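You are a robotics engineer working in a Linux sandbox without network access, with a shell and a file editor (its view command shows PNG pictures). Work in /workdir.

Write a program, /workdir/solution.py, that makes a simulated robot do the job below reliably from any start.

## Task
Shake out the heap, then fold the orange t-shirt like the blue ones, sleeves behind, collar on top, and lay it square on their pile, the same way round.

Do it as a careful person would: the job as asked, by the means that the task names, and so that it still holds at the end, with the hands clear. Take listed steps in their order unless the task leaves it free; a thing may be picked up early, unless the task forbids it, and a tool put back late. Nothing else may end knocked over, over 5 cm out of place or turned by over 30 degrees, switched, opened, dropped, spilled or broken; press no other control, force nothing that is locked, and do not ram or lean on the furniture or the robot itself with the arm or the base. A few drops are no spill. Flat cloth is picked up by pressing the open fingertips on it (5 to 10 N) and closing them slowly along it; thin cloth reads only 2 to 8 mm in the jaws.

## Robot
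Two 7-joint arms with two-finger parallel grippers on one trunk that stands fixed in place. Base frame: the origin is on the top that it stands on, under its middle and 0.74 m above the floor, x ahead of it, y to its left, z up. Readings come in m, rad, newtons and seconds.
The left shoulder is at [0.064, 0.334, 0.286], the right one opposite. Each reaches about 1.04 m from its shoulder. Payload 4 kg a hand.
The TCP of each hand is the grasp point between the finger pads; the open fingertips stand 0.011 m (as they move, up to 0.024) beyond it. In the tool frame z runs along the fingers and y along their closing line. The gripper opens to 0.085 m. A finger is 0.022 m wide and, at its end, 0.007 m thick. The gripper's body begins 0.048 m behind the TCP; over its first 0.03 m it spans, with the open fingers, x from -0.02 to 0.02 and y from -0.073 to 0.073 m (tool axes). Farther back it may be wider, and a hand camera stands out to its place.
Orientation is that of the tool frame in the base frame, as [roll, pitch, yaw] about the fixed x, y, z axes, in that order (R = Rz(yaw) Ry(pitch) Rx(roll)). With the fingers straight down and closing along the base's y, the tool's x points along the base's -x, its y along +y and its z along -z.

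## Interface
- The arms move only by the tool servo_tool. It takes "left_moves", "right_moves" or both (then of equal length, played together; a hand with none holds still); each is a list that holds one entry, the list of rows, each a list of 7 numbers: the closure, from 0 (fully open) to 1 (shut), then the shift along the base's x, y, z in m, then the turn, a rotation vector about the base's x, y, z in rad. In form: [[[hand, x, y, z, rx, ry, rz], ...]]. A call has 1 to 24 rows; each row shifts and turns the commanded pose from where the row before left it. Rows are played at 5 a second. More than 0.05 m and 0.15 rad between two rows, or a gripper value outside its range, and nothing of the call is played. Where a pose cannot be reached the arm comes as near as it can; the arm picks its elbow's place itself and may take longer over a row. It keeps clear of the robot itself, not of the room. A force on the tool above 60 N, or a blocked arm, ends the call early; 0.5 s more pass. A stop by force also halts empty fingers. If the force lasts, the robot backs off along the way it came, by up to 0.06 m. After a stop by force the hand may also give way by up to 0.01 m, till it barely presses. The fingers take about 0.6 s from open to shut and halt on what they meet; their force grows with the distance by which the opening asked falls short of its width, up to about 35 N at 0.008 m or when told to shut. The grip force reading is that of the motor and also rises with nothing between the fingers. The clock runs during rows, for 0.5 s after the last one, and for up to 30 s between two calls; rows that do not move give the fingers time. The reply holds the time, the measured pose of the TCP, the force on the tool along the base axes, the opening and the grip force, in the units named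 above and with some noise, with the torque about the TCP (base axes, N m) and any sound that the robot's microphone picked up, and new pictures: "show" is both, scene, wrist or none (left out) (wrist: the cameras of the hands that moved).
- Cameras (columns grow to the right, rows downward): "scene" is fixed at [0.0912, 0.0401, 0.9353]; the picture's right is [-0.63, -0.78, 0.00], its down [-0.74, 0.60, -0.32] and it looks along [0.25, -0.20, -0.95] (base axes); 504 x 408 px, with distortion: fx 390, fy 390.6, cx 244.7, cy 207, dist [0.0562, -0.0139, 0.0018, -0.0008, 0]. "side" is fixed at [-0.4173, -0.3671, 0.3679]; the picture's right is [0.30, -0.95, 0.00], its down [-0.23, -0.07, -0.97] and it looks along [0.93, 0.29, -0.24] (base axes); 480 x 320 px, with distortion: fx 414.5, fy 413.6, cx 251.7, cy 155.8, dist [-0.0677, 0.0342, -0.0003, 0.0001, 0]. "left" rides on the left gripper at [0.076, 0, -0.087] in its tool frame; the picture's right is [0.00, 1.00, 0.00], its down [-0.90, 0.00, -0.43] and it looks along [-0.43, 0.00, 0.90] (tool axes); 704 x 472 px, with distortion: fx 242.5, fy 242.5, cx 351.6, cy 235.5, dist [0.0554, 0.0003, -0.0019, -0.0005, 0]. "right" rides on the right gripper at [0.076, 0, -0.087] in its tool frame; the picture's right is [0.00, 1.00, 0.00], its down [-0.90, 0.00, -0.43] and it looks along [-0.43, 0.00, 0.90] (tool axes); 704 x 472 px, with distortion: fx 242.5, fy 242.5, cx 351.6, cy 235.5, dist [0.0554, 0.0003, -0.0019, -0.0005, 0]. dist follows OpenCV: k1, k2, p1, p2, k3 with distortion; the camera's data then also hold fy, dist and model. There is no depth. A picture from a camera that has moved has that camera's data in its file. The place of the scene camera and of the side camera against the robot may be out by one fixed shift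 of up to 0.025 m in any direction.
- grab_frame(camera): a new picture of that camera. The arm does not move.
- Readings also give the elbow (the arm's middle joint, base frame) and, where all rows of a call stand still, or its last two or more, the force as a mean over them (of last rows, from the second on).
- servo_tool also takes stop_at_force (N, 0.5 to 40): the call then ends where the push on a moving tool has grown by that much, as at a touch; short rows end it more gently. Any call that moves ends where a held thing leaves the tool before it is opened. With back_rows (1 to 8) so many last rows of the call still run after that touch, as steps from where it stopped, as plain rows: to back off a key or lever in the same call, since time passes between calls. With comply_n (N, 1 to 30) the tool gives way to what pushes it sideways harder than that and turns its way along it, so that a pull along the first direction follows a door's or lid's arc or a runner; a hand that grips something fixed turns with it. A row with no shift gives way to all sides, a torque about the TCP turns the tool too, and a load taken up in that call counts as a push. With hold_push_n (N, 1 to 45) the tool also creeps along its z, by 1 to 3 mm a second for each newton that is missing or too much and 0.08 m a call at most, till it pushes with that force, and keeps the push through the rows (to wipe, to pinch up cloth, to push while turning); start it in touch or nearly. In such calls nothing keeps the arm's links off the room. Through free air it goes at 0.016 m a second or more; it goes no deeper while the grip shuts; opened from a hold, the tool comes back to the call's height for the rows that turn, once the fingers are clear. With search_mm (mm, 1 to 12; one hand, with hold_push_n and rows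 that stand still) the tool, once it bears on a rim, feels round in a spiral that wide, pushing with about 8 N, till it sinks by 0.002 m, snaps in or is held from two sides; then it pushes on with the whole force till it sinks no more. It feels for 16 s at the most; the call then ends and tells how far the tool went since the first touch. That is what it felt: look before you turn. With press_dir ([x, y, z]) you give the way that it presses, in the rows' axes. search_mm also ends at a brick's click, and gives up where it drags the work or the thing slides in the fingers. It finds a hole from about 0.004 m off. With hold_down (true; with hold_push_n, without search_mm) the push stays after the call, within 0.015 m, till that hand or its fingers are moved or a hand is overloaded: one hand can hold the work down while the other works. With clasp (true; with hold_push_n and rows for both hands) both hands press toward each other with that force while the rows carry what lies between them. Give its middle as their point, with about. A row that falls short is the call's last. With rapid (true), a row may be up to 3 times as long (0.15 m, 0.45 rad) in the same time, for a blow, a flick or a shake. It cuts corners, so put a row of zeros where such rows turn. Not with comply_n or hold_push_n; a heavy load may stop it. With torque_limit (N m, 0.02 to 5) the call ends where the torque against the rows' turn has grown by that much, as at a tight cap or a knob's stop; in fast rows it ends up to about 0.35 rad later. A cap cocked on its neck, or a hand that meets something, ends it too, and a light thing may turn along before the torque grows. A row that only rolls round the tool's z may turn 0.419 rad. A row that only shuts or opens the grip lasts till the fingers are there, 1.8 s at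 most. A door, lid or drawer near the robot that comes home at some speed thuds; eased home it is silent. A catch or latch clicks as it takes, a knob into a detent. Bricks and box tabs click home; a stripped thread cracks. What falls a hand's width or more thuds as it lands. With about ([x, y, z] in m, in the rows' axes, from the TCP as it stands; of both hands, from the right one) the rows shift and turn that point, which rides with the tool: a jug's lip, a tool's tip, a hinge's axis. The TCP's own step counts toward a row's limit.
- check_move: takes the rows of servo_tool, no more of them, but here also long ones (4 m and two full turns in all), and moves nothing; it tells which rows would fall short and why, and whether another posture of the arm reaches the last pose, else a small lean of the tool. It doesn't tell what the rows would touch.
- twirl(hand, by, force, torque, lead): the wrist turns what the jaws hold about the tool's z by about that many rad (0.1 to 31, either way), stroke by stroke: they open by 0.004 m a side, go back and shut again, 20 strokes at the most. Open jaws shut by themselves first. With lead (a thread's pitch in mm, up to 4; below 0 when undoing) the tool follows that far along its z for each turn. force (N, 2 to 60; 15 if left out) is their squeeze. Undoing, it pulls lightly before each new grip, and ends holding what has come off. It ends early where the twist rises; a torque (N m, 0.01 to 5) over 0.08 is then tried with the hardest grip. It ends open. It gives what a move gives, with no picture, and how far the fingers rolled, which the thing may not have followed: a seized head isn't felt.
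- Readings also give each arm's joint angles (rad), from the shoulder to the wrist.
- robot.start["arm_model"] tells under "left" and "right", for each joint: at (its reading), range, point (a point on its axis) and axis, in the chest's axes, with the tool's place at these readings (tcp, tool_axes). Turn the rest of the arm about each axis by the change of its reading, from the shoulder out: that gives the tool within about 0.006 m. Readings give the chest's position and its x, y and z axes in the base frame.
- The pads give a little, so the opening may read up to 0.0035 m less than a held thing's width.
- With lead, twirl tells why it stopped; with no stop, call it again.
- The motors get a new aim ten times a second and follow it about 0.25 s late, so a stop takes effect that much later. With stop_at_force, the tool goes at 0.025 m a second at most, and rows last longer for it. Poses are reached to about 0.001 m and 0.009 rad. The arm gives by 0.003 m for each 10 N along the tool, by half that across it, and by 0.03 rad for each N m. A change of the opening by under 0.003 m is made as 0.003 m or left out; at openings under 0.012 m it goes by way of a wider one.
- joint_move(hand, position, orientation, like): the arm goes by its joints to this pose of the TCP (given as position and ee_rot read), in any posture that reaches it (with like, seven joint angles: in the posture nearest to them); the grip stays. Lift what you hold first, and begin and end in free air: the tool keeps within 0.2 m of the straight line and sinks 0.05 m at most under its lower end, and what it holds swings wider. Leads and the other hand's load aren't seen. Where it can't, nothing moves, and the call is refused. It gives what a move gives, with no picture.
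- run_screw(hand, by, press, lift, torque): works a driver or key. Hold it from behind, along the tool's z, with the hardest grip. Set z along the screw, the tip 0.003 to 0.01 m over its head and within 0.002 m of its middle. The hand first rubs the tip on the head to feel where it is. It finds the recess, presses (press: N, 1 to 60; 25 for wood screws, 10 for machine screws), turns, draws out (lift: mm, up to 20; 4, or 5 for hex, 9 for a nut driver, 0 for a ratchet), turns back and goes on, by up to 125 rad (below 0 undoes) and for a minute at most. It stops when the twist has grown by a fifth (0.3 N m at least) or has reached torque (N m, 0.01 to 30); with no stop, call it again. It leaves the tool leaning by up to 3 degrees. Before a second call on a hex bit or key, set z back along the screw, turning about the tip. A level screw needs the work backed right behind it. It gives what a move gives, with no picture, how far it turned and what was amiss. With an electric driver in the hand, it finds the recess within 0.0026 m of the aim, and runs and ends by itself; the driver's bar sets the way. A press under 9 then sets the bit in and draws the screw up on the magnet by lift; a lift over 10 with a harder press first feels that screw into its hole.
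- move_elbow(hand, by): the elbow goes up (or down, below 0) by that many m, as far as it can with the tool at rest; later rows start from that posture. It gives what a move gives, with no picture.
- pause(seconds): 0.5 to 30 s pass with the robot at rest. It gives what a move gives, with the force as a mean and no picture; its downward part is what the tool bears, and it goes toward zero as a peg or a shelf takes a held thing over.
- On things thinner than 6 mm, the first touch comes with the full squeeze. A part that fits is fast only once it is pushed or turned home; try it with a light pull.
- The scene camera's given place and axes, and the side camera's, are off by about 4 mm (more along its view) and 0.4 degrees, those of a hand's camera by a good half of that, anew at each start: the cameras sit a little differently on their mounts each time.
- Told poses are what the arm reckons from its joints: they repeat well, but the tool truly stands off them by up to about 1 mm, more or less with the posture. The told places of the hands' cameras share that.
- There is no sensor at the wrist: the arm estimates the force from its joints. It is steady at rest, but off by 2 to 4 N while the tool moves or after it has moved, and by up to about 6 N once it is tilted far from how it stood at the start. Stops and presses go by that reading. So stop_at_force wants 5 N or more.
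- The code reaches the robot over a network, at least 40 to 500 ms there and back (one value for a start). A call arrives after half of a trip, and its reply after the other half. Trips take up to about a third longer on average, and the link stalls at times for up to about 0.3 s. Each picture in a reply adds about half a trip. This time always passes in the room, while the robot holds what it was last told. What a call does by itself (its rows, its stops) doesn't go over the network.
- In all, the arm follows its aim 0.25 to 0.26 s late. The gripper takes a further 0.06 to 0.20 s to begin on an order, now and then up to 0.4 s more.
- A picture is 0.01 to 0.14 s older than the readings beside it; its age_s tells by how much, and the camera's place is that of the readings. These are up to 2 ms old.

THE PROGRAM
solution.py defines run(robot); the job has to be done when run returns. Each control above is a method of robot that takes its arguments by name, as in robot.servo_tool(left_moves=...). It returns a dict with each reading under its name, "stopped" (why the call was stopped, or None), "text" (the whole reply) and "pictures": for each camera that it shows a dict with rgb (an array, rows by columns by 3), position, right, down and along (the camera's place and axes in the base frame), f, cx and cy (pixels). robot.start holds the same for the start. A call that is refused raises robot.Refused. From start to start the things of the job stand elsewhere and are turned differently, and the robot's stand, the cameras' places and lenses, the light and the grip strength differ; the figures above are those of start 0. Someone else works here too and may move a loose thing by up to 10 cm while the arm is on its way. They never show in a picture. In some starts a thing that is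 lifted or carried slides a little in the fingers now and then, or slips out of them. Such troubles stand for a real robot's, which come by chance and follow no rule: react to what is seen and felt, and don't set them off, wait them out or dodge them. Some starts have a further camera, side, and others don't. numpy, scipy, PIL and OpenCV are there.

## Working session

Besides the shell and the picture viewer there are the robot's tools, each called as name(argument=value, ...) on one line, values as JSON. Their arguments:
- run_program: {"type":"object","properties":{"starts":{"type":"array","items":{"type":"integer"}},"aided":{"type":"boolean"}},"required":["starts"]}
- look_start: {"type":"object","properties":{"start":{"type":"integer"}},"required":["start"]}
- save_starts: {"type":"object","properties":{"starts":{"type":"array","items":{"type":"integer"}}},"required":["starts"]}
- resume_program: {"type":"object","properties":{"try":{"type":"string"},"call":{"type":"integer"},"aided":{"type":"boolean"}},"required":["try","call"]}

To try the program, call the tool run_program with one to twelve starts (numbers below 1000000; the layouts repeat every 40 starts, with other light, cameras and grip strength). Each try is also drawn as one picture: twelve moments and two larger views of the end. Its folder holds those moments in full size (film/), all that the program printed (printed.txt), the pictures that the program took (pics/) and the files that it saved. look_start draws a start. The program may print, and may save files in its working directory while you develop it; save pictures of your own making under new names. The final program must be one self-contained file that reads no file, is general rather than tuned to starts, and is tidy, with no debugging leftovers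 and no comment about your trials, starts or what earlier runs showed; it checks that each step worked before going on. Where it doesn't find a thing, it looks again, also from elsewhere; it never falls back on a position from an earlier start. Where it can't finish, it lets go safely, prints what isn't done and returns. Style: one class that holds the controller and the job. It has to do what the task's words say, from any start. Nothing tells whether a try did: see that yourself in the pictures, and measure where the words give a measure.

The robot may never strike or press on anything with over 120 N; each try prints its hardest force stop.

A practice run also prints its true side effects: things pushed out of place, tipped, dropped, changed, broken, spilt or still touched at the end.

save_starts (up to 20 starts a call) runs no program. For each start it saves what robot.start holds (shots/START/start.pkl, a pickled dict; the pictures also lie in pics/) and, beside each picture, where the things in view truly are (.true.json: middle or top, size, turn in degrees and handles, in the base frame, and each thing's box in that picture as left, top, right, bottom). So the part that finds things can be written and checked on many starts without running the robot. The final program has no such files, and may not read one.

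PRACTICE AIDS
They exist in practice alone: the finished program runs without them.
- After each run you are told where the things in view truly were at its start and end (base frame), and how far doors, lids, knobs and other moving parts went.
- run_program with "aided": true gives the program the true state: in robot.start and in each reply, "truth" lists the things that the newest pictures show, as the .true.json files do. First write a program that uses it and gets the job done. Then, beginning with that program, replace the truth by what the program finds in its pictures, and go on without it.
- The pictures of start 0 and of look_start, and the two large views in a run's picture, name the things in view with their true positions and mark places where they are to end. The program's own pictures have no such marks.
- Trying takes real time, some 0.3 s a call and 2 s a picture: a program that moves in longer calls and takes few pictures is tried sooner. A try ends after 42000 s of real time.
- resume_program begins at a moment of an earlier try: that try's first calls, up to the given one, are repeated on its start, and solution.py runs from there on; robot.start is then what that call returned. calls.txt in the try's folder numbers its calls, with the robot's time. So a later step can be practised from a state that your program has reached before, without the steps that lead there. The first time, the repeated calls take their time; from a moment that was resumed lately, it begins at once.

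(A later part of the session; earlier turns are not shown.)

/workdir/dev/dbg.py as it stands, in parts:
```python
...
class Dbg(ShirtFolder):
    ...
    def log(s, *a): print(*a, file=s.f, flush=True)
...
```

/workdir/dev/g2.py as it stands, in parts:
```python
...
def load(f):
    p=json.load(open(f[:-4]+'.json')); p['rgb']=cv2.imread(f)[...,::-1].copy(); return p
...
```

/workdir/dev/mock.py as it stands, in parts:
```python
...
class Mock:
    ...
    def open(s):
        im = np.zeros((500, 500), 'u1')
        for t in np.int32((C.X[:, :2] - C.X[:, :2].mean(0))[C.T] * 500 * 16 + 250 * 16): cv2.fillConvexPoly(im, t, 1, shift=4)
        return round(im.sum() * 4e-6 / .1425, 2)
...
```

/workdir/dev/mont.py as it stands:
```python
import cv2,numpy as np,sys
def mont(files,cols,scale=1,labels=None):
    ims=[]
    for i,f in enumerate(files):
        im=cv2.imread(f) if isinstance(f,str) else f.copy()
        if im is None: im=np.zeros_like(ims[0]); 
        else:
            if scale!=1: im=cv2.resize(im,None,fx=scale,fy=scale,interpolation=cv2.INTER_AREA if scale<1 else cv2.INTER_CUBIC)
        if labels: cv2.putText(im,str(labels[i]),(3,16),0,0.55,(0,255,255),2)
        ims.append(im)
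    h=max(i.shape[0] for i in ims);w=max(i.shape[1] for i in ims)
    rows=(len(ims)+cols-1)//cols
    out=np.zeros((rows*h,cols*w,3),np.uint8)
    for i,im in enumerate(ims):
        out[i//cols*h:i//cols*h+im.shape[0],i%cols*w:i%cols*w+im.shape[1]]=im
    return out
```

```bash
cd /workdir; cat dev/h3.py; python3 dev/h3.py 011 2>&1 | tail -90
```

```text
import pickle, glob, sys, numpy as np
for run in sys.argv[1:]:
  for d in sorted(glob.glob(f'runs/{run}_start*')):
    try: h=pickle.load(open(d+'/hist.pkl','rb'))
    except Exception as e: print(d,'no hist'); continue
    prev=None
    for i,(k,kw,r) in enumerate(h):
        if k=='servo_tool' and prev is not None:
            hs=[x for x in('left','right') if prev[x+'_grip_width']<.012 and prev[x+'_grip_width']>.0012 and r[x+'_grip_width']>.02]
            if hs:
                t=[t for t in r.get('truth') or [] if 'orange' in t['name']]
                t0=[t for t in prev.get('truth') or [] if 'orange' in t['name']]
                if t:
                    t=t[0]
                    line=np.subtract(prev['left_position'],prev['right_position'])[:2]; L=np.linalg.norm(line)
                    ten=(np.subtract(prev['right_force'],prev['left_force'])[:2]@line/L/2) if len(hs)==2 else 0
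                    print(d[5:],i+1,[x[0] for x in hs],'w',[prev[x+'_grip_width'] for x in hs],'gap',round(r[hs[0]+'_grip_width'],3),'span %.3f ten %.1f'%(L,ten),'z',round(prev[hs[0]+'_position'][2],3),round(r[hs[0]+'_position'][2],3),'top',t['top_z'],'STUCK' if t['top_z']>r[hs[0]+'_position'][2]-.035 else '', [c[2] for c in t.get('own_corners',[])])
        if 'left_grip_width' in r: prev=r
011_start1010 200 ['l', 'r'] w [0.0024, 0.0045] gap 0.036 span 0.430 ten 0.3 z 0.032 0.132 top 0.03  [0.001, 0.004, 0.006, 0.01]
011_start1010 218 ['l', 'r'] w [0.0033, 0.0036] gap 0.036 span 0.260 ten 1.3 z 0.033 0.133 top 0.041  [0.002, 0.003, 0.001, 0.001]
011_start1010 232 ['l', 'r'] w [0.0024, 0.0015] gap 0.03 span 0.306 ten 1.9 z 0.04 0.14 top 0.041  [0.027, 0.004, 0.001, 0.028]
011_start1010 246 ['l', 'r'] w [0.0024, 0.0039] gap 0.03 span 0.314 ten 1.8 z 0.04 0.141 top 0.04  [0.027, 0.021, 0.023, 0.028]
011_start1010 277 ['l', 'r'] w [0.0036, 0.0039] gap 0.041 span 0.152 ten 0.9 z 0.082 0.182 top 0.078  [0.059, 0.053, 0.052, 0.057]
011_start1014 26 ['l'] w [0.0037] gap 0.036 span 0.218 ten 0.0 z 0.033 0.133 top 0.052  [0.002, 0.007, 0.001, 0.001]
011_start1014 41 ['l'] w [0.0041] gap 0.036 span 0.217 ten 0.0 z 0.033 0.131 top 0.056  [0.002, 0.006, 0.015, 0.001]
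011_start1014 57 ['l'] w [0.0041] gap 0.036 span 0.199 ten 0.0 z 0.033 0.133 top 0.043  [0.002, 0.006, 0.014, 0.005]
011_start1014 73 ['r'] w [0.0033] gap 0.036 span 0.769 ten 0.0 z 0.033 0.134 top 0.047  [0.018, 0.021, 0.024, 0.006]
011_start1014 90 ['l', 'r'] w [0.0041, 0.0044] gap 0.036 span 0.437 ten 0.6 z 0.031 0.132 top 0.031  [0.012, 0.019, 0.013, 0.012]
011_start1014 111 ['l', 'r'] w [0.0048, 0.0048] gap 0.036 span 0.429 ten -1.2 z 0.032 0.133 top 0.03  [0.002, 0.011, 0.015, 0.012]
011_start1014 131 ['l', 'r'] w [0.0033, 0.0022] gap 0.036 span 0.249 ten 2.3 z 0.033 0.131 top 0.039  [0.014, 0.013, 0.001, 0.002]
011_start1014 146 ['l', 'r'] w [0.0033, 0.0022] gap 0.03 span 0.310 ten 1.1 z 0.041 0.14 top 0.034  [0.003, 0.012, 0.001, 0.015]
011_start1014 161 ['l', 'r'] w [0.0022, 0.0041] gap 0.03 span 0.295 ten 0.3 z 0.04 0.14 top 0.044  [0.003, 0.015, 0.012, 0.015]
011_start1014 175 ['r'] w [0.0022] gap 0.03 span 0.411 ten 0.0 z 0.041 0.141 top 0.044  [0.002, 0.015, 0.012, 0.015]
011_start1014 188 ['r'] w [0.0033] gap 0.03 span 0.387 ten 0.0 z 0.04 0.141 top 0.044  [0.002, 0.015, 0.012, 0.015]
011_start1014 207 ['l'] w [0.0037] gap 0.036 span 0.247 ten 0.0 z 0.032 0.132 top 0.056  [0.002, 0.009, 0.003, 0.013]
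011_start1014 224 ['r'] w [0.0037] gap 0.036 span 0.819 ten 0.0 z 0.032 0.133 top 0.032  [0.005, 0.005, 0.004, 0.006]
011_start1014 244 ['l', 'r'] w [0.0041, 0.0044] gap 0.036 span 0.489 ten 1.9 z 0.031 0.131 top 0.055  [0.002, 0.008, 0.004, 0.008]
011_start1014 264 ['l', 'r'] w [0.0033, 0.0041] gap 0.036 span 0.431 ten 0.6 z 0.031 0.132 top 0.038  [0.002, 0.003, 0.008, 0.005]
011_start1014 286 ['l', 'r'] w [0.0033, 0.0019] gap 0.036 span 0.277 ten 0.2 z 0.046 0.147 top 0.058  [0.002, 0.011, 0.006, 0.007]
011_start1015 26 ['l'] w [0.0032] gap 0.036 span 0.856 ten 0.0 z 0.032 0.132 top 0.051  [0.037, 0.001, 0.001, 0.004]
011_start1015 40 ['l'] w [0.0045] gap 0.036 span 0.857 ten 0.0 z 0.032 0.133 top 0.076  [0.02, 0.001, 0.001, 0.014]
011_start1015 55 ['r'] w [0.0032] gap 0.036 span 0.147 ten 0.0 z 0.033 0.134 top 0.053  [0.007, 0.002, 0.001, 0.012]
011_start1015 70 ['r'] w [0.0045] gap 0.036 span 0.704 ten 0.0 z 0.032 0.132 top 0.047  [0.018, 0.003, 0.012, 0.007]
011_start1015 94 ['l', 'r'] w [0.0038, 0.0048] gap 0.036 span 0.490 ten 0.2 z 0.032 0.132 top 0.055  [0.016, 0.009, 0.001, 0.01]
011_start1015 113 ['l', 'r'] w [0.0048, 0.0045] gap 0.036 span 0.430 ten -0.4 z 0.073 0.174 top 0.079  [0.005, 0.002, 0.005, 0.037]
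011_start1015 149 ['l', 'r'] w [0.0029, 0.0035] gap 0.036 span 0.250 ten 0.8 z 0.033 0.133 top 0.037  [0.002, 0.012, 0.001, 0.008]
011_start1015 163 ['l', 'r'] w [0.0035, 0.0026] gap 0.03 span 0.311 ten 1.6 z 0.04 0.14 top 0.037  [0.032, 0.012, 0.001, 0.015]
011_start1015 178 ['l', 'r'] w [0.0048, 0.0029] gap 0.029 span 0.299 ten 0.6 z 0.039 0.14 top 0.037  [0.032, 0.026, 0.027, 0.015]
011_start1015 208 ['l', 'r'] w [0.0048, 0.0064] gap 0.04 span 0.132 ten 7.1 z 0.081 0.182 top 0.095  [0.049, 0.05, 0.056, 0.054]
011_start1019 27 ['l'] w [0.004] gap 0.036 span 0.233 ten 0.0 z 0.032 0.133 top 0.052  [0.002, 0.005, 0.002, 0.001]
011_start1019 44 ['r'] w [0.0053] gap 0.036 span 0.768 ten 0.0 z 0.032 0.133 top 0.044  [0.002, 0.003, 0.001, 0.001]
011_start1019 60 ['r'] w [0.0036] gap 0.036 span 0.737 ten 0.0 z 0.032 0.133 top 0.047  [0.002, 0.002, 0.002, 0.001]
011_start1019 77 ['r'] w [0.004] gap 0.036 span 0.816 ten 0.0 z 0.032 0.132 top 0.044  [0.003, 0.001, 0.01, 0.001]
011_start1019 96 ['l', 'r'] w [0.0043, 0.0036] gap 0.036 span 0.489 ten 0.6 z 0.033 0.133 top 0.048  [0.002, 0.002, 0.004, 0.002]
011_start1019 114 ['l', 'r'] w [0.004, 0.004] gap 0.036 span 0.430 ten 0.7 z 0.033 0.133 top 0.033  [0.002, 0.006, 0.008, 0.003]
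011_start1019 136 ['l', 'r'] w [0.0023, 0.004] gap 0.036 span 0.279 ten 6.5 z 0.034 0.133 top 0.051  [0.006, 0.002, 0.025, 0.001]
011_start1019 152 ['l', 'r'] w [0.0033, 0.0023] gap 0.03 span 0.301 ten 0.7 z 0.041 0.141 top 0.051  [0.036, 0.002, 0.025, 0.026]
011_start1019 166 ['l', 'r'] w [0.0033, 0.0036] gap 0.03 span 0.308 ten 1.0 z 0.04 0.14 top 0.044  [0.036, 0.019, 0.025, 0.026]
011_start1019 198 ['l', 'r'] w [0.0043, 0.0063] gap 0.04 span 0.152 ten 0.7 z 0.082 0.182 top 0.083  [0.047, 0.059, 0.048, 0.057]
011_start1020 27 ['l'] w [0.0044] gap 0.036 span 0.824 ten 0.0 z 0.032 0.132 top 0.066  [0.002, 0.001, 0.017, 0.001]
011_start1020 43 ['r'] w [0.004] gap 0.037 span 0.179 ten 0.0 z 0.033 0.133 top 0.059  [0.01, 0.003, 0.001, 0.01]
011_start1020 57 ['r'] w [0.004] gap 0.036 span 0.177 ten 0.0 z 0.033 0.133 top 0.06  [0.007, 0.052, -0.017, 0.001]
011_start1020 72 ['r'] w [0.0036] gap 0.036 span 0.751 ten 0.0 z 0.034 0.134 top 0.053  [0.002, 0.002, 0.001, 0.001]
011_start1020 96 ['l', 'r'] w [0.004, 0.0032] gap 0.036 span 0.491 ten 0.4 z 0.032 0.133 top 0.035  [0.009, 0.001, 0.008, 0.001]
011_start1020 116 ['l', 'r'] w [0.004, 0.0052] gap 0.036 span 0.349 ten 0.3 z 0.032 0.132 top 0.045  [-0.029, 0.002, 0.028, 0.006]
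011_start1020 131 ['l'] w [0.004] gap 0.036 span 0.808 ten 0.0 z 0.032 0.132 top 0.05  [0.034, 0.022, 0.015, 0.001]
011_start1020 146 ['r'] w [0.0032] gap 0.036 span 0.280 ten 0.0 z 0.033 0.134 top 0.05  [0.007, 0.003, 0.014, 0.001]
011_start1020 166 ['l', 'r'] w [0.0032, 0.0044] gap 0.036 span 0.490 ten 0.0 z 0.032 0.131 top 0.048  [-0.068, 0.002, 0.005, 0.001]
011_start1020 187 ['l', 'r'] w [0.0036, 0.0036] gap 0.036 span 0.489 ten 0.1 z 0.032 0.131 top 0.061  [-0.077, 0.002, 0.001, 0.006]
011_start1020 204 ['l', 'r'] w [0.0036, 0.0036] gap 0.036 span 0.427 ten -0.5 z 0.052 0.153 top 0.059  [0.004, 0.002, 0.001, 0.006]
011_start1027 27 ['l'] w [0.0044] gap 0.036 span 0.794 ten 0.0 z 0.032 0.132 top 0.047  [0.002, 0.009, 0.001, 0.001]
011_start1027 41 ['l'] w [0.0052] gap 0.036 span 0.793 ten 0.0 z 0.032 0.132 top 0.047  [0.002, 0.002, 0.007, 0.001]
011_start1027 55 ['r'] w [0.0044] gap 0.035 span 0.209 ten 0.0 z 0.032 0.133 top 0.049  [0.003, 0.036, 0.004, 0.001]
011_start1027 75 ['l', 'r'] w [0.0041, 0.0041] gap 0.036 span 0.469 ten 1.6 z 0.033 0.133 top 0.051  [0.002, 0.002, 0.032, 0.001]
011_start1027 91 ['l'] w [0.0048] gap 0.036 span 0.807 ten 0.0 z 0.032 0.133 top 0.046  [0.022, 0.002, 0.019, 0.001]
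011_start1027 107 ['r'] w [0.0056] gap 0.035 span 0.191 ten 0.0 z 0.033 0.132 top 0.049  [0.002, 0.008, 0.023, 0.015]
011_start1027 123 ['l'] w [0.0044] gap 0.036 span 0.217 ten 0.0 z 0.032 0.132 top 0.045  [0.001, 0.002, 0.016, 0.018]
011_start1027 145 ['l', 'r'] w [0.0059, 0.0037] gap 0.036 span 0.490 ten 0.7 z 0.032 0.132 top 0.055  [0.002, 0.009, 0.02, 0.013]
011_start1027 161 ['l'] w [0.0037] gap 0.036 span 0.215 ten 0.0 z 0.033 0.134 top 0.049  [0.002, 0.002, 0.009, 0.002]
011_start1027 181 ['l', 'r'] w [0.0044, 0.0037] gap 0.036 span 0.489 ten 0.8 z 0.032 0.132 top 0.03  [0.011, 0.01, 0.021, 0.007]
011_start1027 200 ['l', 'r'] w [0.0041, 0.0052] gap 0.036 span 0.429 ten -0.1 z 0.032 0.132 top 0.029  [0.002, 0.011, 0.011, 0.016]
011_start1027 220 ['l', 'r'] w [0.0022, 0.003] gap 0.036 span 0.276 ten -0.3 z 0.032 0.132 top 0.037  [0.003, 0.01, 0.002, 0.001]
011_start1027 236 ['l', 'r'] w [0.0033, 0.0033] gap 0.03 span 0.293 ten 0.2 z 0.041 0.141 top 0.037  [0.024, 0.011, 0.002, 0.022]
011_start1027 252 ['l', 'r'] w [0.0022, 0.0033] gap 0.03 span 0.308 ten -0.7 z 0.04 0.14 top 0.036  [0.022, 0.015, 0.016, 0.022]
011_start1027 283 ['l', 'r'] w [0.0037, 0.0037] gap 0.04 span 0.142 ten 0.8 z 0.082 0.181 top 0.1  [0.04, 0.055, 0.056, 0.058]
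011_start1032 29 ['r'] w [0.0041] gap 0.036 span 0.611 ten 0.0 z 0.033 0.134 top 0.061  [0.001, 0.005, 0.001, 0.001]
011_start1032 46 ['r'] w [0.0063] gap 0.036 span 0.553 ten 0.0 z 0.032 0.132 top 0.039  [0.002, 0.011, 0.001, 0.007]
011_start1032 61 ['r'] w [0.0037] gap 0.036 span 0.490 ten 0.0 z 0.032 0.133 top 0.046  [0.011, 0.011, 0.022, 0.003]
011_start1032 75 ['r'] w [0.0037] gap 0.036 span 0.560 ten 0.0 z 0.033 0.133 top 0.048  [0.003, 0.004, 0.001, 0.001]
011_start1032 90 ['r'] w [0.0037] gap 0.036 span 0.451 ten 0.0 z 0.032 0.131 top 0.041  [0.002, 0.002, 0.001, 0.01]
011_start1032 112 ['l', 'r'] w [0.0041, 0.0041] gap 0.036 span 0.486 ten 1.3 z 0.034 0.133 top 0.035  [0.004, 0.002, 0.005, 0.001]
011_start1032 133 ['l', 'r'] w [0.0037, 0.0044] gap 0.036 span 0.490 ten 0.6 z 0.032 0.133 top 0.029  [0.009, 0.002, 0.009, 0.001]
011_start1032 156 ['l', 'r'] w [0.0033, 0.0052] gap 0.036 span 0.489 ten 1.3 z 0.033 0.132 top 0.03  [0.015, 0.006, 0.011, 0.001]
011_start1032 171 ['r'] w [0.0037] gap 0.036 span 0.577 ten 0.0 z 0.032 0.133 top 0.052  [0.002, 0.01, 0.023, 0.001]
011_start1032 186 ['r'] w [0.0044] gap 0.036 span 0.521 ten 0.0 z 0.034 0.134 top 0.046  [0.011, 0.002, 0.001, 0.001]
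011_start1032 202 ['l'] w [0.0063] gap 0.036 span 0.351 ten 0.0 z 0.032 0.133 top 0.041  [0.002, 0.001, 0.001, 0.001]
011_start1032 218 ['l'] w [0.0037] gap 0.036 span 0.351 ten 0.0 z 0.032 0.132 top 0.056  [0.026, 0.002, 0.011, 0.008]
011_start1032 240 ['l', 'r'] w [0.0048, 0.0044] gap 0.036 span 0.489 ten 2.1 z 0.033 0.133 top 0.027  [0.002, 0.01, 0.001, 0.008]
011_start1036 26 ['l'] w [0.0043] gap 0.036 span 0.761 ten 0.0 z 0.032 0.133 top 0.062  [0.004, 0.002, 0.041, 0.001]
011_start1036 40 ['r'] w [0.0053] gap 0.036 span 0.849 ten 0.0 z 0.032 0.134 top 0.043  [0.004, 0.002, 0.002, 0.001]
011_start1036 55 ['l'] w [0.0048] gap 0.035 span 0.155 ten 0.0 z 0.033 0.132 top 0.054  [0.002, 0.002, 0.001, 0.039]
011_start1036 70 ['l'] w [0.0043] gap 0.035 span 0.200 ten 0.0 z 0.032 0.133 top 0.06  [0.005, 0.024, 0.001, 0.001]
011_start1036 85 ['r'] w [0.0041] gap 0.036 span 0.342 ten 0.0 z 0.033 0.132 top 0.059  [0.002, 0.04, 0.01, 0.008]
011_start1036 104 ['l', 'r'] w [0.0048, 0.0041] gap 0.035 span 0.434 ten 2.3 z 0.034 0.131 top 0.038  [-0.023, 0.002, 0.007, 0.009]
011_start1036 120 ['r'] w [0.0041] gap 0.036 span 0.752 ten 0.0 z 0.033 0.133 top 0.043  [0.002, 0.002, 0.008, 0.001]
011_start1036 139 ['l', 'r'] w [0.0041, 0.0043] gap 0.036 span 0.489 ten 1.4 z 0.032 0.133 top 0.033  [0.007, 0.006, 0.024, 0.005]
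011_start1036 159 ['l', 'r'] w [0.0036, 0.0036] gap 0.035 span 0.431 ten -0.9 z 0.031 0.132 top 0.029  [0.005, 0.001, 0.016, 0.004]
011_start1036 178 ['l', 'r'] w [0.0031, 0.0024] gap 0.036 span 0.257 ten 5.8 z 0.034 0.132 top 0.058  [0.003, 0.013, 0.018, 0.001]
```

```bash
cd /workdir; cat dev/ed.py; cat dev/k1.py; cat dev/build.py; ls runs | tail -30
```

```text
def sub(f,a,b,cnt=1):
    s=open(f).read(); assert s.count(a)>=1,(f,a); open(f,'w').write(s.replace(a,b,cnt))
def between(f,a,b,new):
    s=open(f).read(); i=s.index(a); j=s.index(b,i) if b else len(s); open(f,'w').write(s[:i]+new+s[j:])
H,M,V,P,D,J=('/workdir/dev/p/'+n+'.py' for n in ('1_head','2_motion','3_vision','4_plan','5_hand','6_job'))
"""nominal plans on all layouts"""
import sys,time,pickle; sys.path.insert(0,'/workdir/dev')
from core import *; from mont import mont
LAY = pickle.load(open('/workdir/dev/lay.pkl', 'rb')); LAY[25]['pile'] = np.array([.35, .32]); LAY[25]['yaw'] = 93
class R: pass
r=R(); r.start=pickle.load(open('/workdir/shots/32/start.pkl','rb')); f=ShirtFolder(r)
def px(p): i=(np.asarray(p)-GRID[0,0])/CELL; return np.int32(np.stack([699-i[...,1],499-i[...,0]],-1))
def setup(k):
    L=LAY[k]; e=float(np.nanmedian(L['edge'][:2])); r2=2**.5
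    if L['straight']: poly=np.array([(e,.6),(e,-.6),(e-.24,-.6),(e-.62,-.22),(-.15,-.22),(-.15,.22),(e-.62,.22),(e-.24,.6)])
    else:
        uv=lambda u,v:((u+v)/r2,(v-u)/r2); poly=np.array([uv(e,.58),uv(e,-.62),(-.24,-.55),(-.24,.1),(-.05,.29),(.58*r2-.29,.29)])
    m=np.zeros(GRID.shape[:2],'u1'); cv2.fillPoly(m,[np.int32((poly-GRID[0,0])[:,::-1]/CELL)],1); top=hull(m>0)
    f.edge_distance=CELL*(ndimage.distance_transform_edt(top)-ndimage.distance_transform_edt(~top))
    f.pile=Pile(np.array(L['pile']),towards(np.radians(L['yaw']+90)),np.array([.193,.233])); f.places.clear(); f.ease={h:f.ease_map(h) for h in HANDS}; f.at={h:f.parked(h) for h in HANDS}
    im=np.zeros(top.shape+(3,),'u1'); im[top]=(90,130,90); im[f.pile_distance(GRID)<0]=(200,130,60); im[UPRIGHT_DISTANCE<.047]=200
    return im[::-1,::-1].copy()
def shirt(hem,ahead,P=OUTLINE):
    m=np.zeros(GRID.shape[:2],'u1'); cv2.fillPoly(m,[np.int32((place(hem,ahead,P)-GRID[0,0])[:,::-1]/CELL)],1); m=m>0
    return Cloth(m,GRID[m],GRID[m&~ndimage.binary_erosion(m)],m&False,None)
def cost(p): return f"{p.cost:5.1f}"+(f"({max(norm(g[LEAN]) for g in p.grasps.values()):.2f})" if p.spots else '(----)')
if __name__=='__main__':
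  out=[]
  for k in map(int,sys.argv[1].split(',')):
    im=setup(k); t=time.time(); tx=f'{k:2d}'
    c,l=f.lay_places(BY_ONE_TIP,('left',))[0]; cv2.arrowedLine(im,px(l.end-.45*l.drag).tolist(),px(l.end).tolist(),(0,0,0),2); tx+=f' rope {c:4.1f}'
    sp=[Spot(l.end,heading(l.drag),False,.05),Spot(l.end-.45*l.drag,heading(-l.drag),False,.05)]; p=f.plan_lay(BY_THE_ENDS,sp); l=p.choice; tx+=f' ends {p.cost:5.1f}'
    cv2.polylines(im,[px(place(l.end,l.drag,[(-.22,0),(.22,0),(0,-.28)]))],True,(0,255,255),1)
    best=[]
    for s in (1,-1):
        for o in (1,-1):
            sp=[Spot(place(l.end,l.drag,(s*.2,-.03)),heading(place(0,l.drag,(s,0))),False,.06),Spot(place(l.end,l.drag,(-s*.1,-.26)),heading(place(0,l.drag,(-s*.6,-1))),False,.06)][::o]
            best.append(f.plan_lay(BY_THE_SLEEVES,sp))
    tx+=' sl '+' '.join(f'{p.cost:5.1f}' for p in best); tx+=' hem'
    for p in best:
        if not p.spots: tx+='   ---'; continue
        l=p.choice; cv2.polylines(im,[px(place(l.end,l.drag,[(-.2,0),(.2,0),(.15,-.3),(-.15,-.3)]))],True,(255,0,255) if l.side>0 else (255,255,0),1)
        sp=[Spot(place(l.end,l.drag,(x*l.side,-.28)),heading(-l.drag),True,.036) for x in (-.135,.135)]; q=f.plan_lay(BY_THE_HEM,sp); tx+=f' {q.cost:5.1f}'
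    l=q.choice if q.spots else f.lay_places(BY_THE_HEM,HANDS)[0][1]; fl=Flat(l.end+.026*l.drag,-l.drag,1); cv2.polylines(im,[px(place(fl.hem,fl.ahead,OUTLINE))],True,(0,140,255),2)
    tx+=f' th {np.degrees(heading(fl.ahead)):4.0f} side '+' '.join(cost(f.plan_side(shirt(fl.hem,fl.ahead),fl,s)) for s in (1,-1))
    p=f.plan_stack(fl,.072,.372,.42); tx+=' stack '+cost(p)+(f' {norm(p.choice[1]):.2f}' if p.spots else '')
    tx+=' back '+cost(f.plan_lay(BY_THE_SHOULDERS,[f.edge_spot(f.pile.centre,f.pile.collar,(x,.05),(0,1),.042) for x in (.068,-.068)]))
    print(tx,f'{time.time()-t:.0f}s',flush=True); cv2.putText(im,str(k),(150,90),0,1,(255,255,255),2); out.append(im[50:440,90:600])
  cv2.imwrite(f'/workdir/v/{sys.argv[2]}.png',mont(out,4,.7))
import glob,sys
src=''.join(open(f).read() for f in sorted(glob.glob('/workdir/dev/p/[0-9]_*.py')))
open('/workdir/dev/core.py','w').write(src)
if len(sys.argv)>1:
    open('/workdir/solution.py','w').write(src+(open('/workdir/dev/'+sys.argv[1]+'.py').read() if sys.argv[1]!='final' else ''))
009_start6
010_start1
010_start10
010_start14
010_start15
010_start17
010_start19
010_start25
010_start32
010_start34
010_start36
010_start4
010_start9
011_start1001
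011_start1004
011_start1007
011_start1009
011_start1010
011_start1014
011_start1015
011_start1019
011_start1020
011_start1027
011_start1032
011_start1036
mock_start0
mock_start12
mock_start20
mock_start29
mock_start32
```

```bash
cd /workdir; cat > dev/h10.py <<'E'
import pickle, glob, sys, re, numpy as np
rows=[]
for run in sys.argv[1:]:
  for d in sorted(glob.glob(f'runs/{run}_start*')):
    try: h=pickle.load(open(d+'/hist.pkl','rb'))
    except Exception as e: continue
    L=open(d+'/log.txt').read().split('\n'); tag={}; cur=None
    for l in L:
        m=re.match(r'  LAY (\w+)',l)
        if m: cur=m[1]
        if 'can fold True' in l: cur='side'
        if '   strip' in l: cur='stack'
        m=re.match(r'\[.* #(\d+)\] pinched',l)
        if m: tag[int(m[1])]=cur
    for n,t in tag.items():
        if n>len(h): continue
        k,kw,r=h[n-1]; p=h[n-2][2]; q=h[n-3][2]
        for x in('left','right'):
            if x+'_moves' in kw and x+'_force' in p and x+'_force' in q:
                rows.append((t,d[5:],n,x[0],r[x+'_grip_width'],p[x+'_position'][2],r[x+'_position'][2],q[x+'_force'][2],p[x+'_force'][2],r[x+'_force'][2],p['stopped'] is not None))
for t in ('flat','side','stack'):
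    for r in rows:
        if r[0]==t: print(*r)
E
python3 dev/h10.py 011
```

```text
flat 011_start1001 95 l 0.0032 0.0259 0.0271 -1.5 1.6 1.9 False
flat 011_start1001 95 r 0.0041 0.0264 0.0276 -1.2 -0.1 0.9 False
flat 011_start1004 160 l 0.0032 0.0257 0.0273 0.1 -0.2 1.5 False
flat 011_start1004 160 r 0.0029 0.0259 0.0274 0.5 1.3 0.3 False
flat 011_start1004 182 l 0.0032 0.0255 0.0266 -0.3 0.6 3.5 False
flat 011_start1004 182 r 0.0016 0.0299 0.0308 -0.9 0.3 0.8 False
flat 011_start1007 200 l 0.004 0.0257 0.0263 0.6 1.3 2.5 False
flat 011_start1007 200 r 0.0027 0.0255 0.0264 -0.4 -0.9 0.7 False
flat 011_start1010 113 l 0.0021 0.0264 0.0271 -0.4 0.6 2.2 False
flat 011_start1010 113 r 0.0021 0.0254 0.0267 -0.2 2.7 0.0 False
flat 011_start1010 213 l 0.0033 0.0256 0.0266 -0.1 1.2 1.8 False
flat 011_start1010 213 r 0.0072 0.0257 0.0266 1.4 2.1 2.6 False
flat 011_start1014 125 l 0.003 0.0255 0.0269 2.2 4.2 5.2 False
flat 011_start1014 125 r 0.0022 0.0261 0.0273 2.0 2.5 2.8 False
flat 011_start1014 278 l 0.0033 0.0258 0.027 3.3 2.3 4.3 False
flat 011_start1014 278 r 0.0019 0.0255 0.0266 0.9 3.1 4.9 False
flat 011_start1015 142 l 0.0061 0.0258 0.0274 1.9 4.5 4.2 False
flat 011_start1015 142 r 0.0035 0.0257 0.0266 -1.8 2.4 5.2 False
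flat 011_start1019 128 l 0.0023 0.0257 0.0269 0.3 3.7 4.4 False
flat 011_start1019 128 r 0.0036 0.0267 0.0274 -0.8 0.5 3.1 False
flat 011_start1027 213 l 0.003 0.0253 0.0263 -0.5 3.2 4.7 False
flat 011_start1027 213 r 0.003 0.0267 0.0276 0.8 4.3 7.1 False
flat 011_start1036 172 l 0.0055 0.0264 0.0276 2.1 2.4 4.0 False
flat 011_start1036 172 r 0.0031 0.0268 0.028 -1.9 0.9 2.8 False
side 011_start1001 113 l 0.0023 0.0272 0.0282 -0.8 2.3 1.9 False
side 011_start1001 113 r 0.002 0.0273 0.0287 -1.6 4.9 6.1 False
side 011_start1001 129 l 0.0035 0.0265 0.0278 0.1 1.0 -0.4 False
side 011_start1001 129 r 0.0032 0.027 0.0277 -0.3 -0.2 2.1 False
side 011_start1010 230 l 0.0024 0.0267 0.0275 -1.3 2.0 3.7 False
side 011_start1010 230 r 0.0021 0.0275 0.0287 -0.3 4.3 6.4 False
side 011_start1010 244 l 0.0024 0.0262 0.0272 -0.7 1.3 3.7 False
side 011_start1010 244 r 0.0039 0.0257 0.0266 -0.5 1.6 3.2 False
side 011_start1014 144 l 0.0033 0.0284 0.0295 0.3 8.7 9.0 False
side 011_start1014 144 r 0.0022 0.0278 0.0283 -0.1 4.2 8.6 False
side 011_start1014 159 l 0.0022 0.0258 0.027 1.4 4.4 3.5 False
side 011_start1014 159 r 0.0041 0.0276 0.0289 0.6 7.0 6.6 False
side 011_start1014 173 r 0.0022 0.0263 0.0272 2.9 6.2 5.0 False
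side 011_start1014 186 r 0.0033 0.0259 0.0272 2.9 4.1 5.3 False
side 011_start1015 161 l 0.0035 0.0292 0.0306 -0.1 9.1 7.6 False
side 011_start1015 161 r 0.0029 0.027 0.028 0.5 2.2 3.9 False
side 011_start1015 176 l 0.0058 0.0267 0.0279 2.4 6.2 7.6 False
side 011_start1015 176 r 0.0029 0.0272 0.0281 -0.1 3.6 6.5 False
side 011_start1019 150 l 0.0033 0.026 0.0272 1.4 3.0 4.8 False
side 011_start1019 150 r 0.0023 0.0268 0.0275 -0.3 0.4 3.0 False
side 011_start1019 164 l 0.0033 0.0257 0.0267 0.9 2.0 3.8 False
side 011_start1019 164 r 0.0036 0.0283 0.0295 -0.6 6.3 7.0 False
side 011_start1027 234 l 0.0033 0.0264 0.0268 0.2 0.4 0.1 False
side 011_start1027 234 r 0.0078 0.0298 0.0311 2.0 10.2 15.9 False
side 011_start1027 250 l 0.0022 0.0256 0.0266 -0.7 1.3 3.0 False
side 011_start1027 250 r 0.0056 0.028 0.0293 -0.1 7.3 5.9 False
stack 011_start1001 152 r 0.0041 0.0212 0.0287 -0.6 3.3 6.5 False
stack 011_start1010 264 l 0.0036 0.0243 0.0288 -0.9 3.2 2.9 False
stack 011_start1010 264 r 0.0045 0.0248 0.0289 0.6 3.6 3.8 False
stack 011_start1015 195 l 0.0048 0.0249 0.0291 2.2 7.9 9.0 False
stack 011_start1015 195 r 0.0064 0.0249 0.0286 -0.1 1.8 3.6 False
stack 011_start1019 184 l 0.005 0.0261 0.0296 -0.3 3.1 3.6 False
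stack 011_start1019 184 r 0.0063 0.0244 0.0288 -0.8 6.2 7.3 False
stack 011_start1027 270 l 0.0063 0.0254 0.0294 -1.3 3.7 3.5 False
stack 011_start1027 270 r 0.0037 0.0237 0.0279 0.0 5.6 10.8 False
```

```bash
cd /workdir; ls runs/011_start1014 | head -40; grep -n -E "flat|side|strip|plan" runs/011_start1014/log.txt | sed -n 1,60p | cut -c1-260; cat dev/sh2.py
```

```text
calls.txt
edge.npy
film
film.png
hist.pkl
log.txt
m01_heap.png
m02_rope.png
m03_flap.png
m04_rope.png
m05_rope.png
m06_diam.png
m07_sleeves.png
m08_flat.png
m09_side.png
m10_side.png
m11_side.png
m12_side.png
m13_again.png
m14_rope.png
m15_rope.png
m16_diam.png
m17_sleeves.png
m18_flat.png
pics
printed.txt
solution.py
10:   plan 0.5 (11.8s) [[0.102, -0.12]] {'l': [0.1, -0.12, 0.03, -1.02, 0.0, -0.0]} ([0.39, -0.28], -59, 1)
19:   plan 0.5 (4.3s) [[0.269, -0.192]] {'l': [0.27, -0.19, 0.03, -2.88, -0.0, -0.0]} ([0.39, -0.28], -59, 1)
27:   plan 0.6 (0.0s) [[0.255, 0.125]] {'l': [0.25, 0.12, 0.03, -1.26, 0.0, -0.0]} ([0.36, -0.3], -67, 1)
36:   plan 0.7 (0.1s) [[0.15, 0.091]] {'r': [0.15, 0.09, 0.03, -1.21, 0.0, -0.0]} ([0.38, -0.27], -67, 1)
43:   plan 1.9 (5.5s) [[0.362, -0.273], [0.3, 0.158]] {'r': [0.36, -0.27, 0.03, 1.93, -0.0, 0.0], 'l': [0.3, 0.16, 0.03, 1.34, 0.0, 0.0]} ([0.39, 0.04], 45, -1)
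54:   plan 2.6 (2.9s) [[0.26, -0.223], [0.228, 0.192]] {'r': [0.26, -0.22, 0.03, 0.99, 0.07, 0.1], 'l': [0.23, 0.19, 0.03, -1.56, 0.0, -0.24]} ([0.23, 0.21], 97, 1)
66:   offers [('rope', 200), ('rope', 204), ('rope', 205), ('rope', 206), ('rope', 272), ('diam', 140), ('sleeves', 85), ('flat', 0), ('swap', 30)] diameter 0.503
67:   plan 12.5 (6.8s) [[0.154, -0.092], [0.412, -0.036]] {'r': [0.16, -0.09, 0.03, 0.21, 0.12, 0.02], 'l': [0.41, -0.04, 0.03, 0.21, 0.0, 0.0]} ([0.23, 0.18], 97, -1)
68:  LAY flat 12.5 ([0.23, 0.18], 97, -1)
75:[323s 4127 #136] looked flat l [0.36, 0.499, 0.331] F[1.2, -3.3, 3.4] w0.0851 r [0.252, -0.008, 0.463] F[0.2, 0.8, 0.8] w0.0851
77:   flat [0.232 0.2  ] -85.0 1.0 -0.18 0.182
78:   plan 4.8 (0.1s) [[0.124, 0.174], [0.11, -0.136]] {'l': [0.13, 0.17, 0.03, -1.28, 0.1, -0.35], 'r': [0.11, -0.13, 0.03, -1.18, -0.09, 0.22]} 
79:   plan 0.3 (0.1s) [[0.358, 0.186], [0.414, -0.104]] {'l': [0.36, 0.19, 0.03, 1.66, -0.0, 0.0], 'r': [0.41, -0.1, 0.03, 1.66, -0.0, 0.0]} 
80:   plan 4.1 (0.1s) [[0.337, -0.164], [0.193, -0.177]] {'l': [0.34, -0.16, 0.03, 0.09, 0.24, 0.02], 'r': [0.2, -0.18, 0.03, 3.23, 0.24, 0.02]} 
82:   plan 4.8 (0.1s) [[0.124, 0.174], [0.11, -0.136]] {'l': [0.13, 0.17, 0.03, -1.28, 0.1, -0.35], 'r': [0.11, -0.13, 0.03, -1.18, -0.09, 0.22]} 
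86:[347s 4682 #150] looked side l [0.361, 0.5, 0.33] F[0.5, -2.2, 1.8] w0.0851 r [0.247, -0.009, 0.462] F[-0.9, -0.8, -0.1] w0.0851
88:   plan 0.3 (0.1s) [[0.357, 0.185], [0.414, -0.104]] {'l': [0.36, 0.18, 0.03, 1.66, -0.0, 0.0], 'r': [0.41, -0.1, 0.03, 1.66, -0.0, 0.0]} 
94:[383s 5087 #166] looked side l [0.36, 0.5, 0.33] F[1.4, -2.9, 0.4] w0.0851 r [0.247, -0.008, 0.462] F[-1.5, -1.2, 1.1] w0.0851
96:   plan 0.0 (0.0s) [[0.141, 0.146]] {'r': [0.14, 0.15, 0.03, 1.66, -0.0, 0.0]} 
100:[404s 5302 #179] looked side l [0.36, 0.5, 0.33] F[1.3, -3.8, 0.1] w0.0851 r [0.246, -0.009, 0.462] F[-1.9, -0.7, 1.4] w0.0851
102:   plan 0.0 (0.0s) [[0.138, 0.175]] {'r': [0.14, 0.17, 0.03, 1.66, -0.0, 0.0]} 
105:[424s 5531 #191] looked side l [0.36, 0.501, 0.33] F[1.2, -2.0, 0.2] w0.0851 r [0.247, -0.01, 0.463] F[-0.3, 1.4, 1.4] w0.0847
107:   strip [0.223 0.204] -83.0 0.43 [-0.111 -0.011] [0.112 0.424] [np.float64(0.22), np.float64(0.216), np.float64(0.216), np.float64(0.21), np.float64(0.19)]
108:[424s 5531 #191] SETBACK the sides are not folded in evenly l [0.36, 0.501, 0.33] F[1.2, -2.0, 0.2] w0.0851 r [0.247, -0.01, 0.463] F[-0.3, 1.4, 1.4] w0.0847
114:   plan 0.8 (0.2s) [[0.226, -0.206]] {'l': [0.23, -0.21, 0.03, -1.8, -0.0, -0.0]} ([0.36, -0.25], -75, 1)
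122:   plan 0.6 (0.0s) [[0.191, 0.155]] {'r': [0.19, 0.15, 0.03, 2.14, -0.0, 0.0]} ([0.34, -0.32], -67, 1)
129:   plan 2.3 (0.5s) [[0.321, -0.314], [0.191, 0.14]] {'r': [0.32, -0.31, 0.03, 1.99, -0.0, 0.0], 'l': [0.19, 0.14, 0.03, 1.43, -0.02, -0.12]} ([0.42, 0.0], 7, -1)
140:   plan 1.7 (0.3s) [[0.189, -0.136], [0.39, 0.234]] {'r': [0.19, -0.13, 0.03, 0.72, 0.09, 0.08], 'l': [0.39, 0.23, 0.03, -2.03, -0.0, -0.0]} ([0.17, -0.27], -112, 1)
154:   offers [('rope', 200), ('rope', 200), ('rope', 204), ('rope', 204), ('rope', 272), ('diam', 140), ('sleeves', 85), ('flat', 0), ('swap', 30)] diameter 0.509
155:   plan 14.8 (1.4s) [[0.404, -0.068], [0.173, 0.035]] {'l': [0.4, -0.07, 0.03, -0.42, 0.0, -0.0], 'r': [0.17, 0.03, 0.03, 2.72, -0.0, 0.0]} ([0.26, 0.15], 97, -1)
156:  LAY flat 14.8 ([0.26, 0.15], 97, -1)
167:[645s 8352 #297] looked flat l [0.36, 0.5, 0.33] F[0.0, -0.1, 0.3] w0.0851 r [0.376, -0.027, 0.463] F[-0.5, -2.3, 0.3] w0.0847
"""sh2.py run regex out starts scale cols: all pictures of tries, cropped round the shirt"""
import sys,glob,re; sys.path.insert(0,'/workdir/dev')
from mont import *
run,pat,out=sys.argv[1:4]; S=sys.argv[4].split(',') if sys.argv[4]!='all' else sorted([d.split('start')[1] for d in glob.glob(f'/workdir/runs/{run}_start*')],key=int)
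sc=float(sys.argv[5]); cols=int(sys.argv[6]); wrap=len(sys.argv)>7; N=290; tiles=[]
for s in S:
    r=[]
    for f in sorted(glob.glob(f'/workdir/runs/{run}_start{s}/m*.png'),key=lambda f:int(re.search(r'/m(\d+)',f)[1])):
        if not re.search(pat,f.split('/')[-1]): continue
        im=cv2.imread(f); a=im.astype(int); m=((a[...,2]>1.7*a[...,0])&(a[...,2]>110)).astype('u1'); m=cv2.morphologyEx(m,cv2.MORPH_OPEN,np.ones((5,5)))
        if im.shape[:2]==(500,700): m=m*(np.load(f'/workdir/runs/{run}_start{s}/edge.npy')[::-1,::-1]>0).astype('u1')
        n,l,st,c=cv2.connectedComponentsWithStats(m); k=1+np.argmax(st[1:,4]) if n>1 else 0; x,y=st[k,:2]+st[k,2:4]//2
        im=cv2.copyMakeBorder(im,N,N,N,N,0)[y+N//2:y+N//2+N,x+N//2:x+N//2+N].copy()
        cv2.putText(im,s+' '+f.split('/')[-1][1:-4],(3,20),0,.7,(0,255,255),2); r.append(im)
    tiles+=r if wrap else r+[np.zeros((N,N,3),'u1')]*(-len(r)%cols)
cv2.imwrite(f'/workdir/v/{out}.png',mont(tiles,cols,sc))
```

```bash
cd /workdir; python3 dev/sh2.py 011 'flat|side' a 1014,1010,1019 1.0 5
```

```text
(no output)
```

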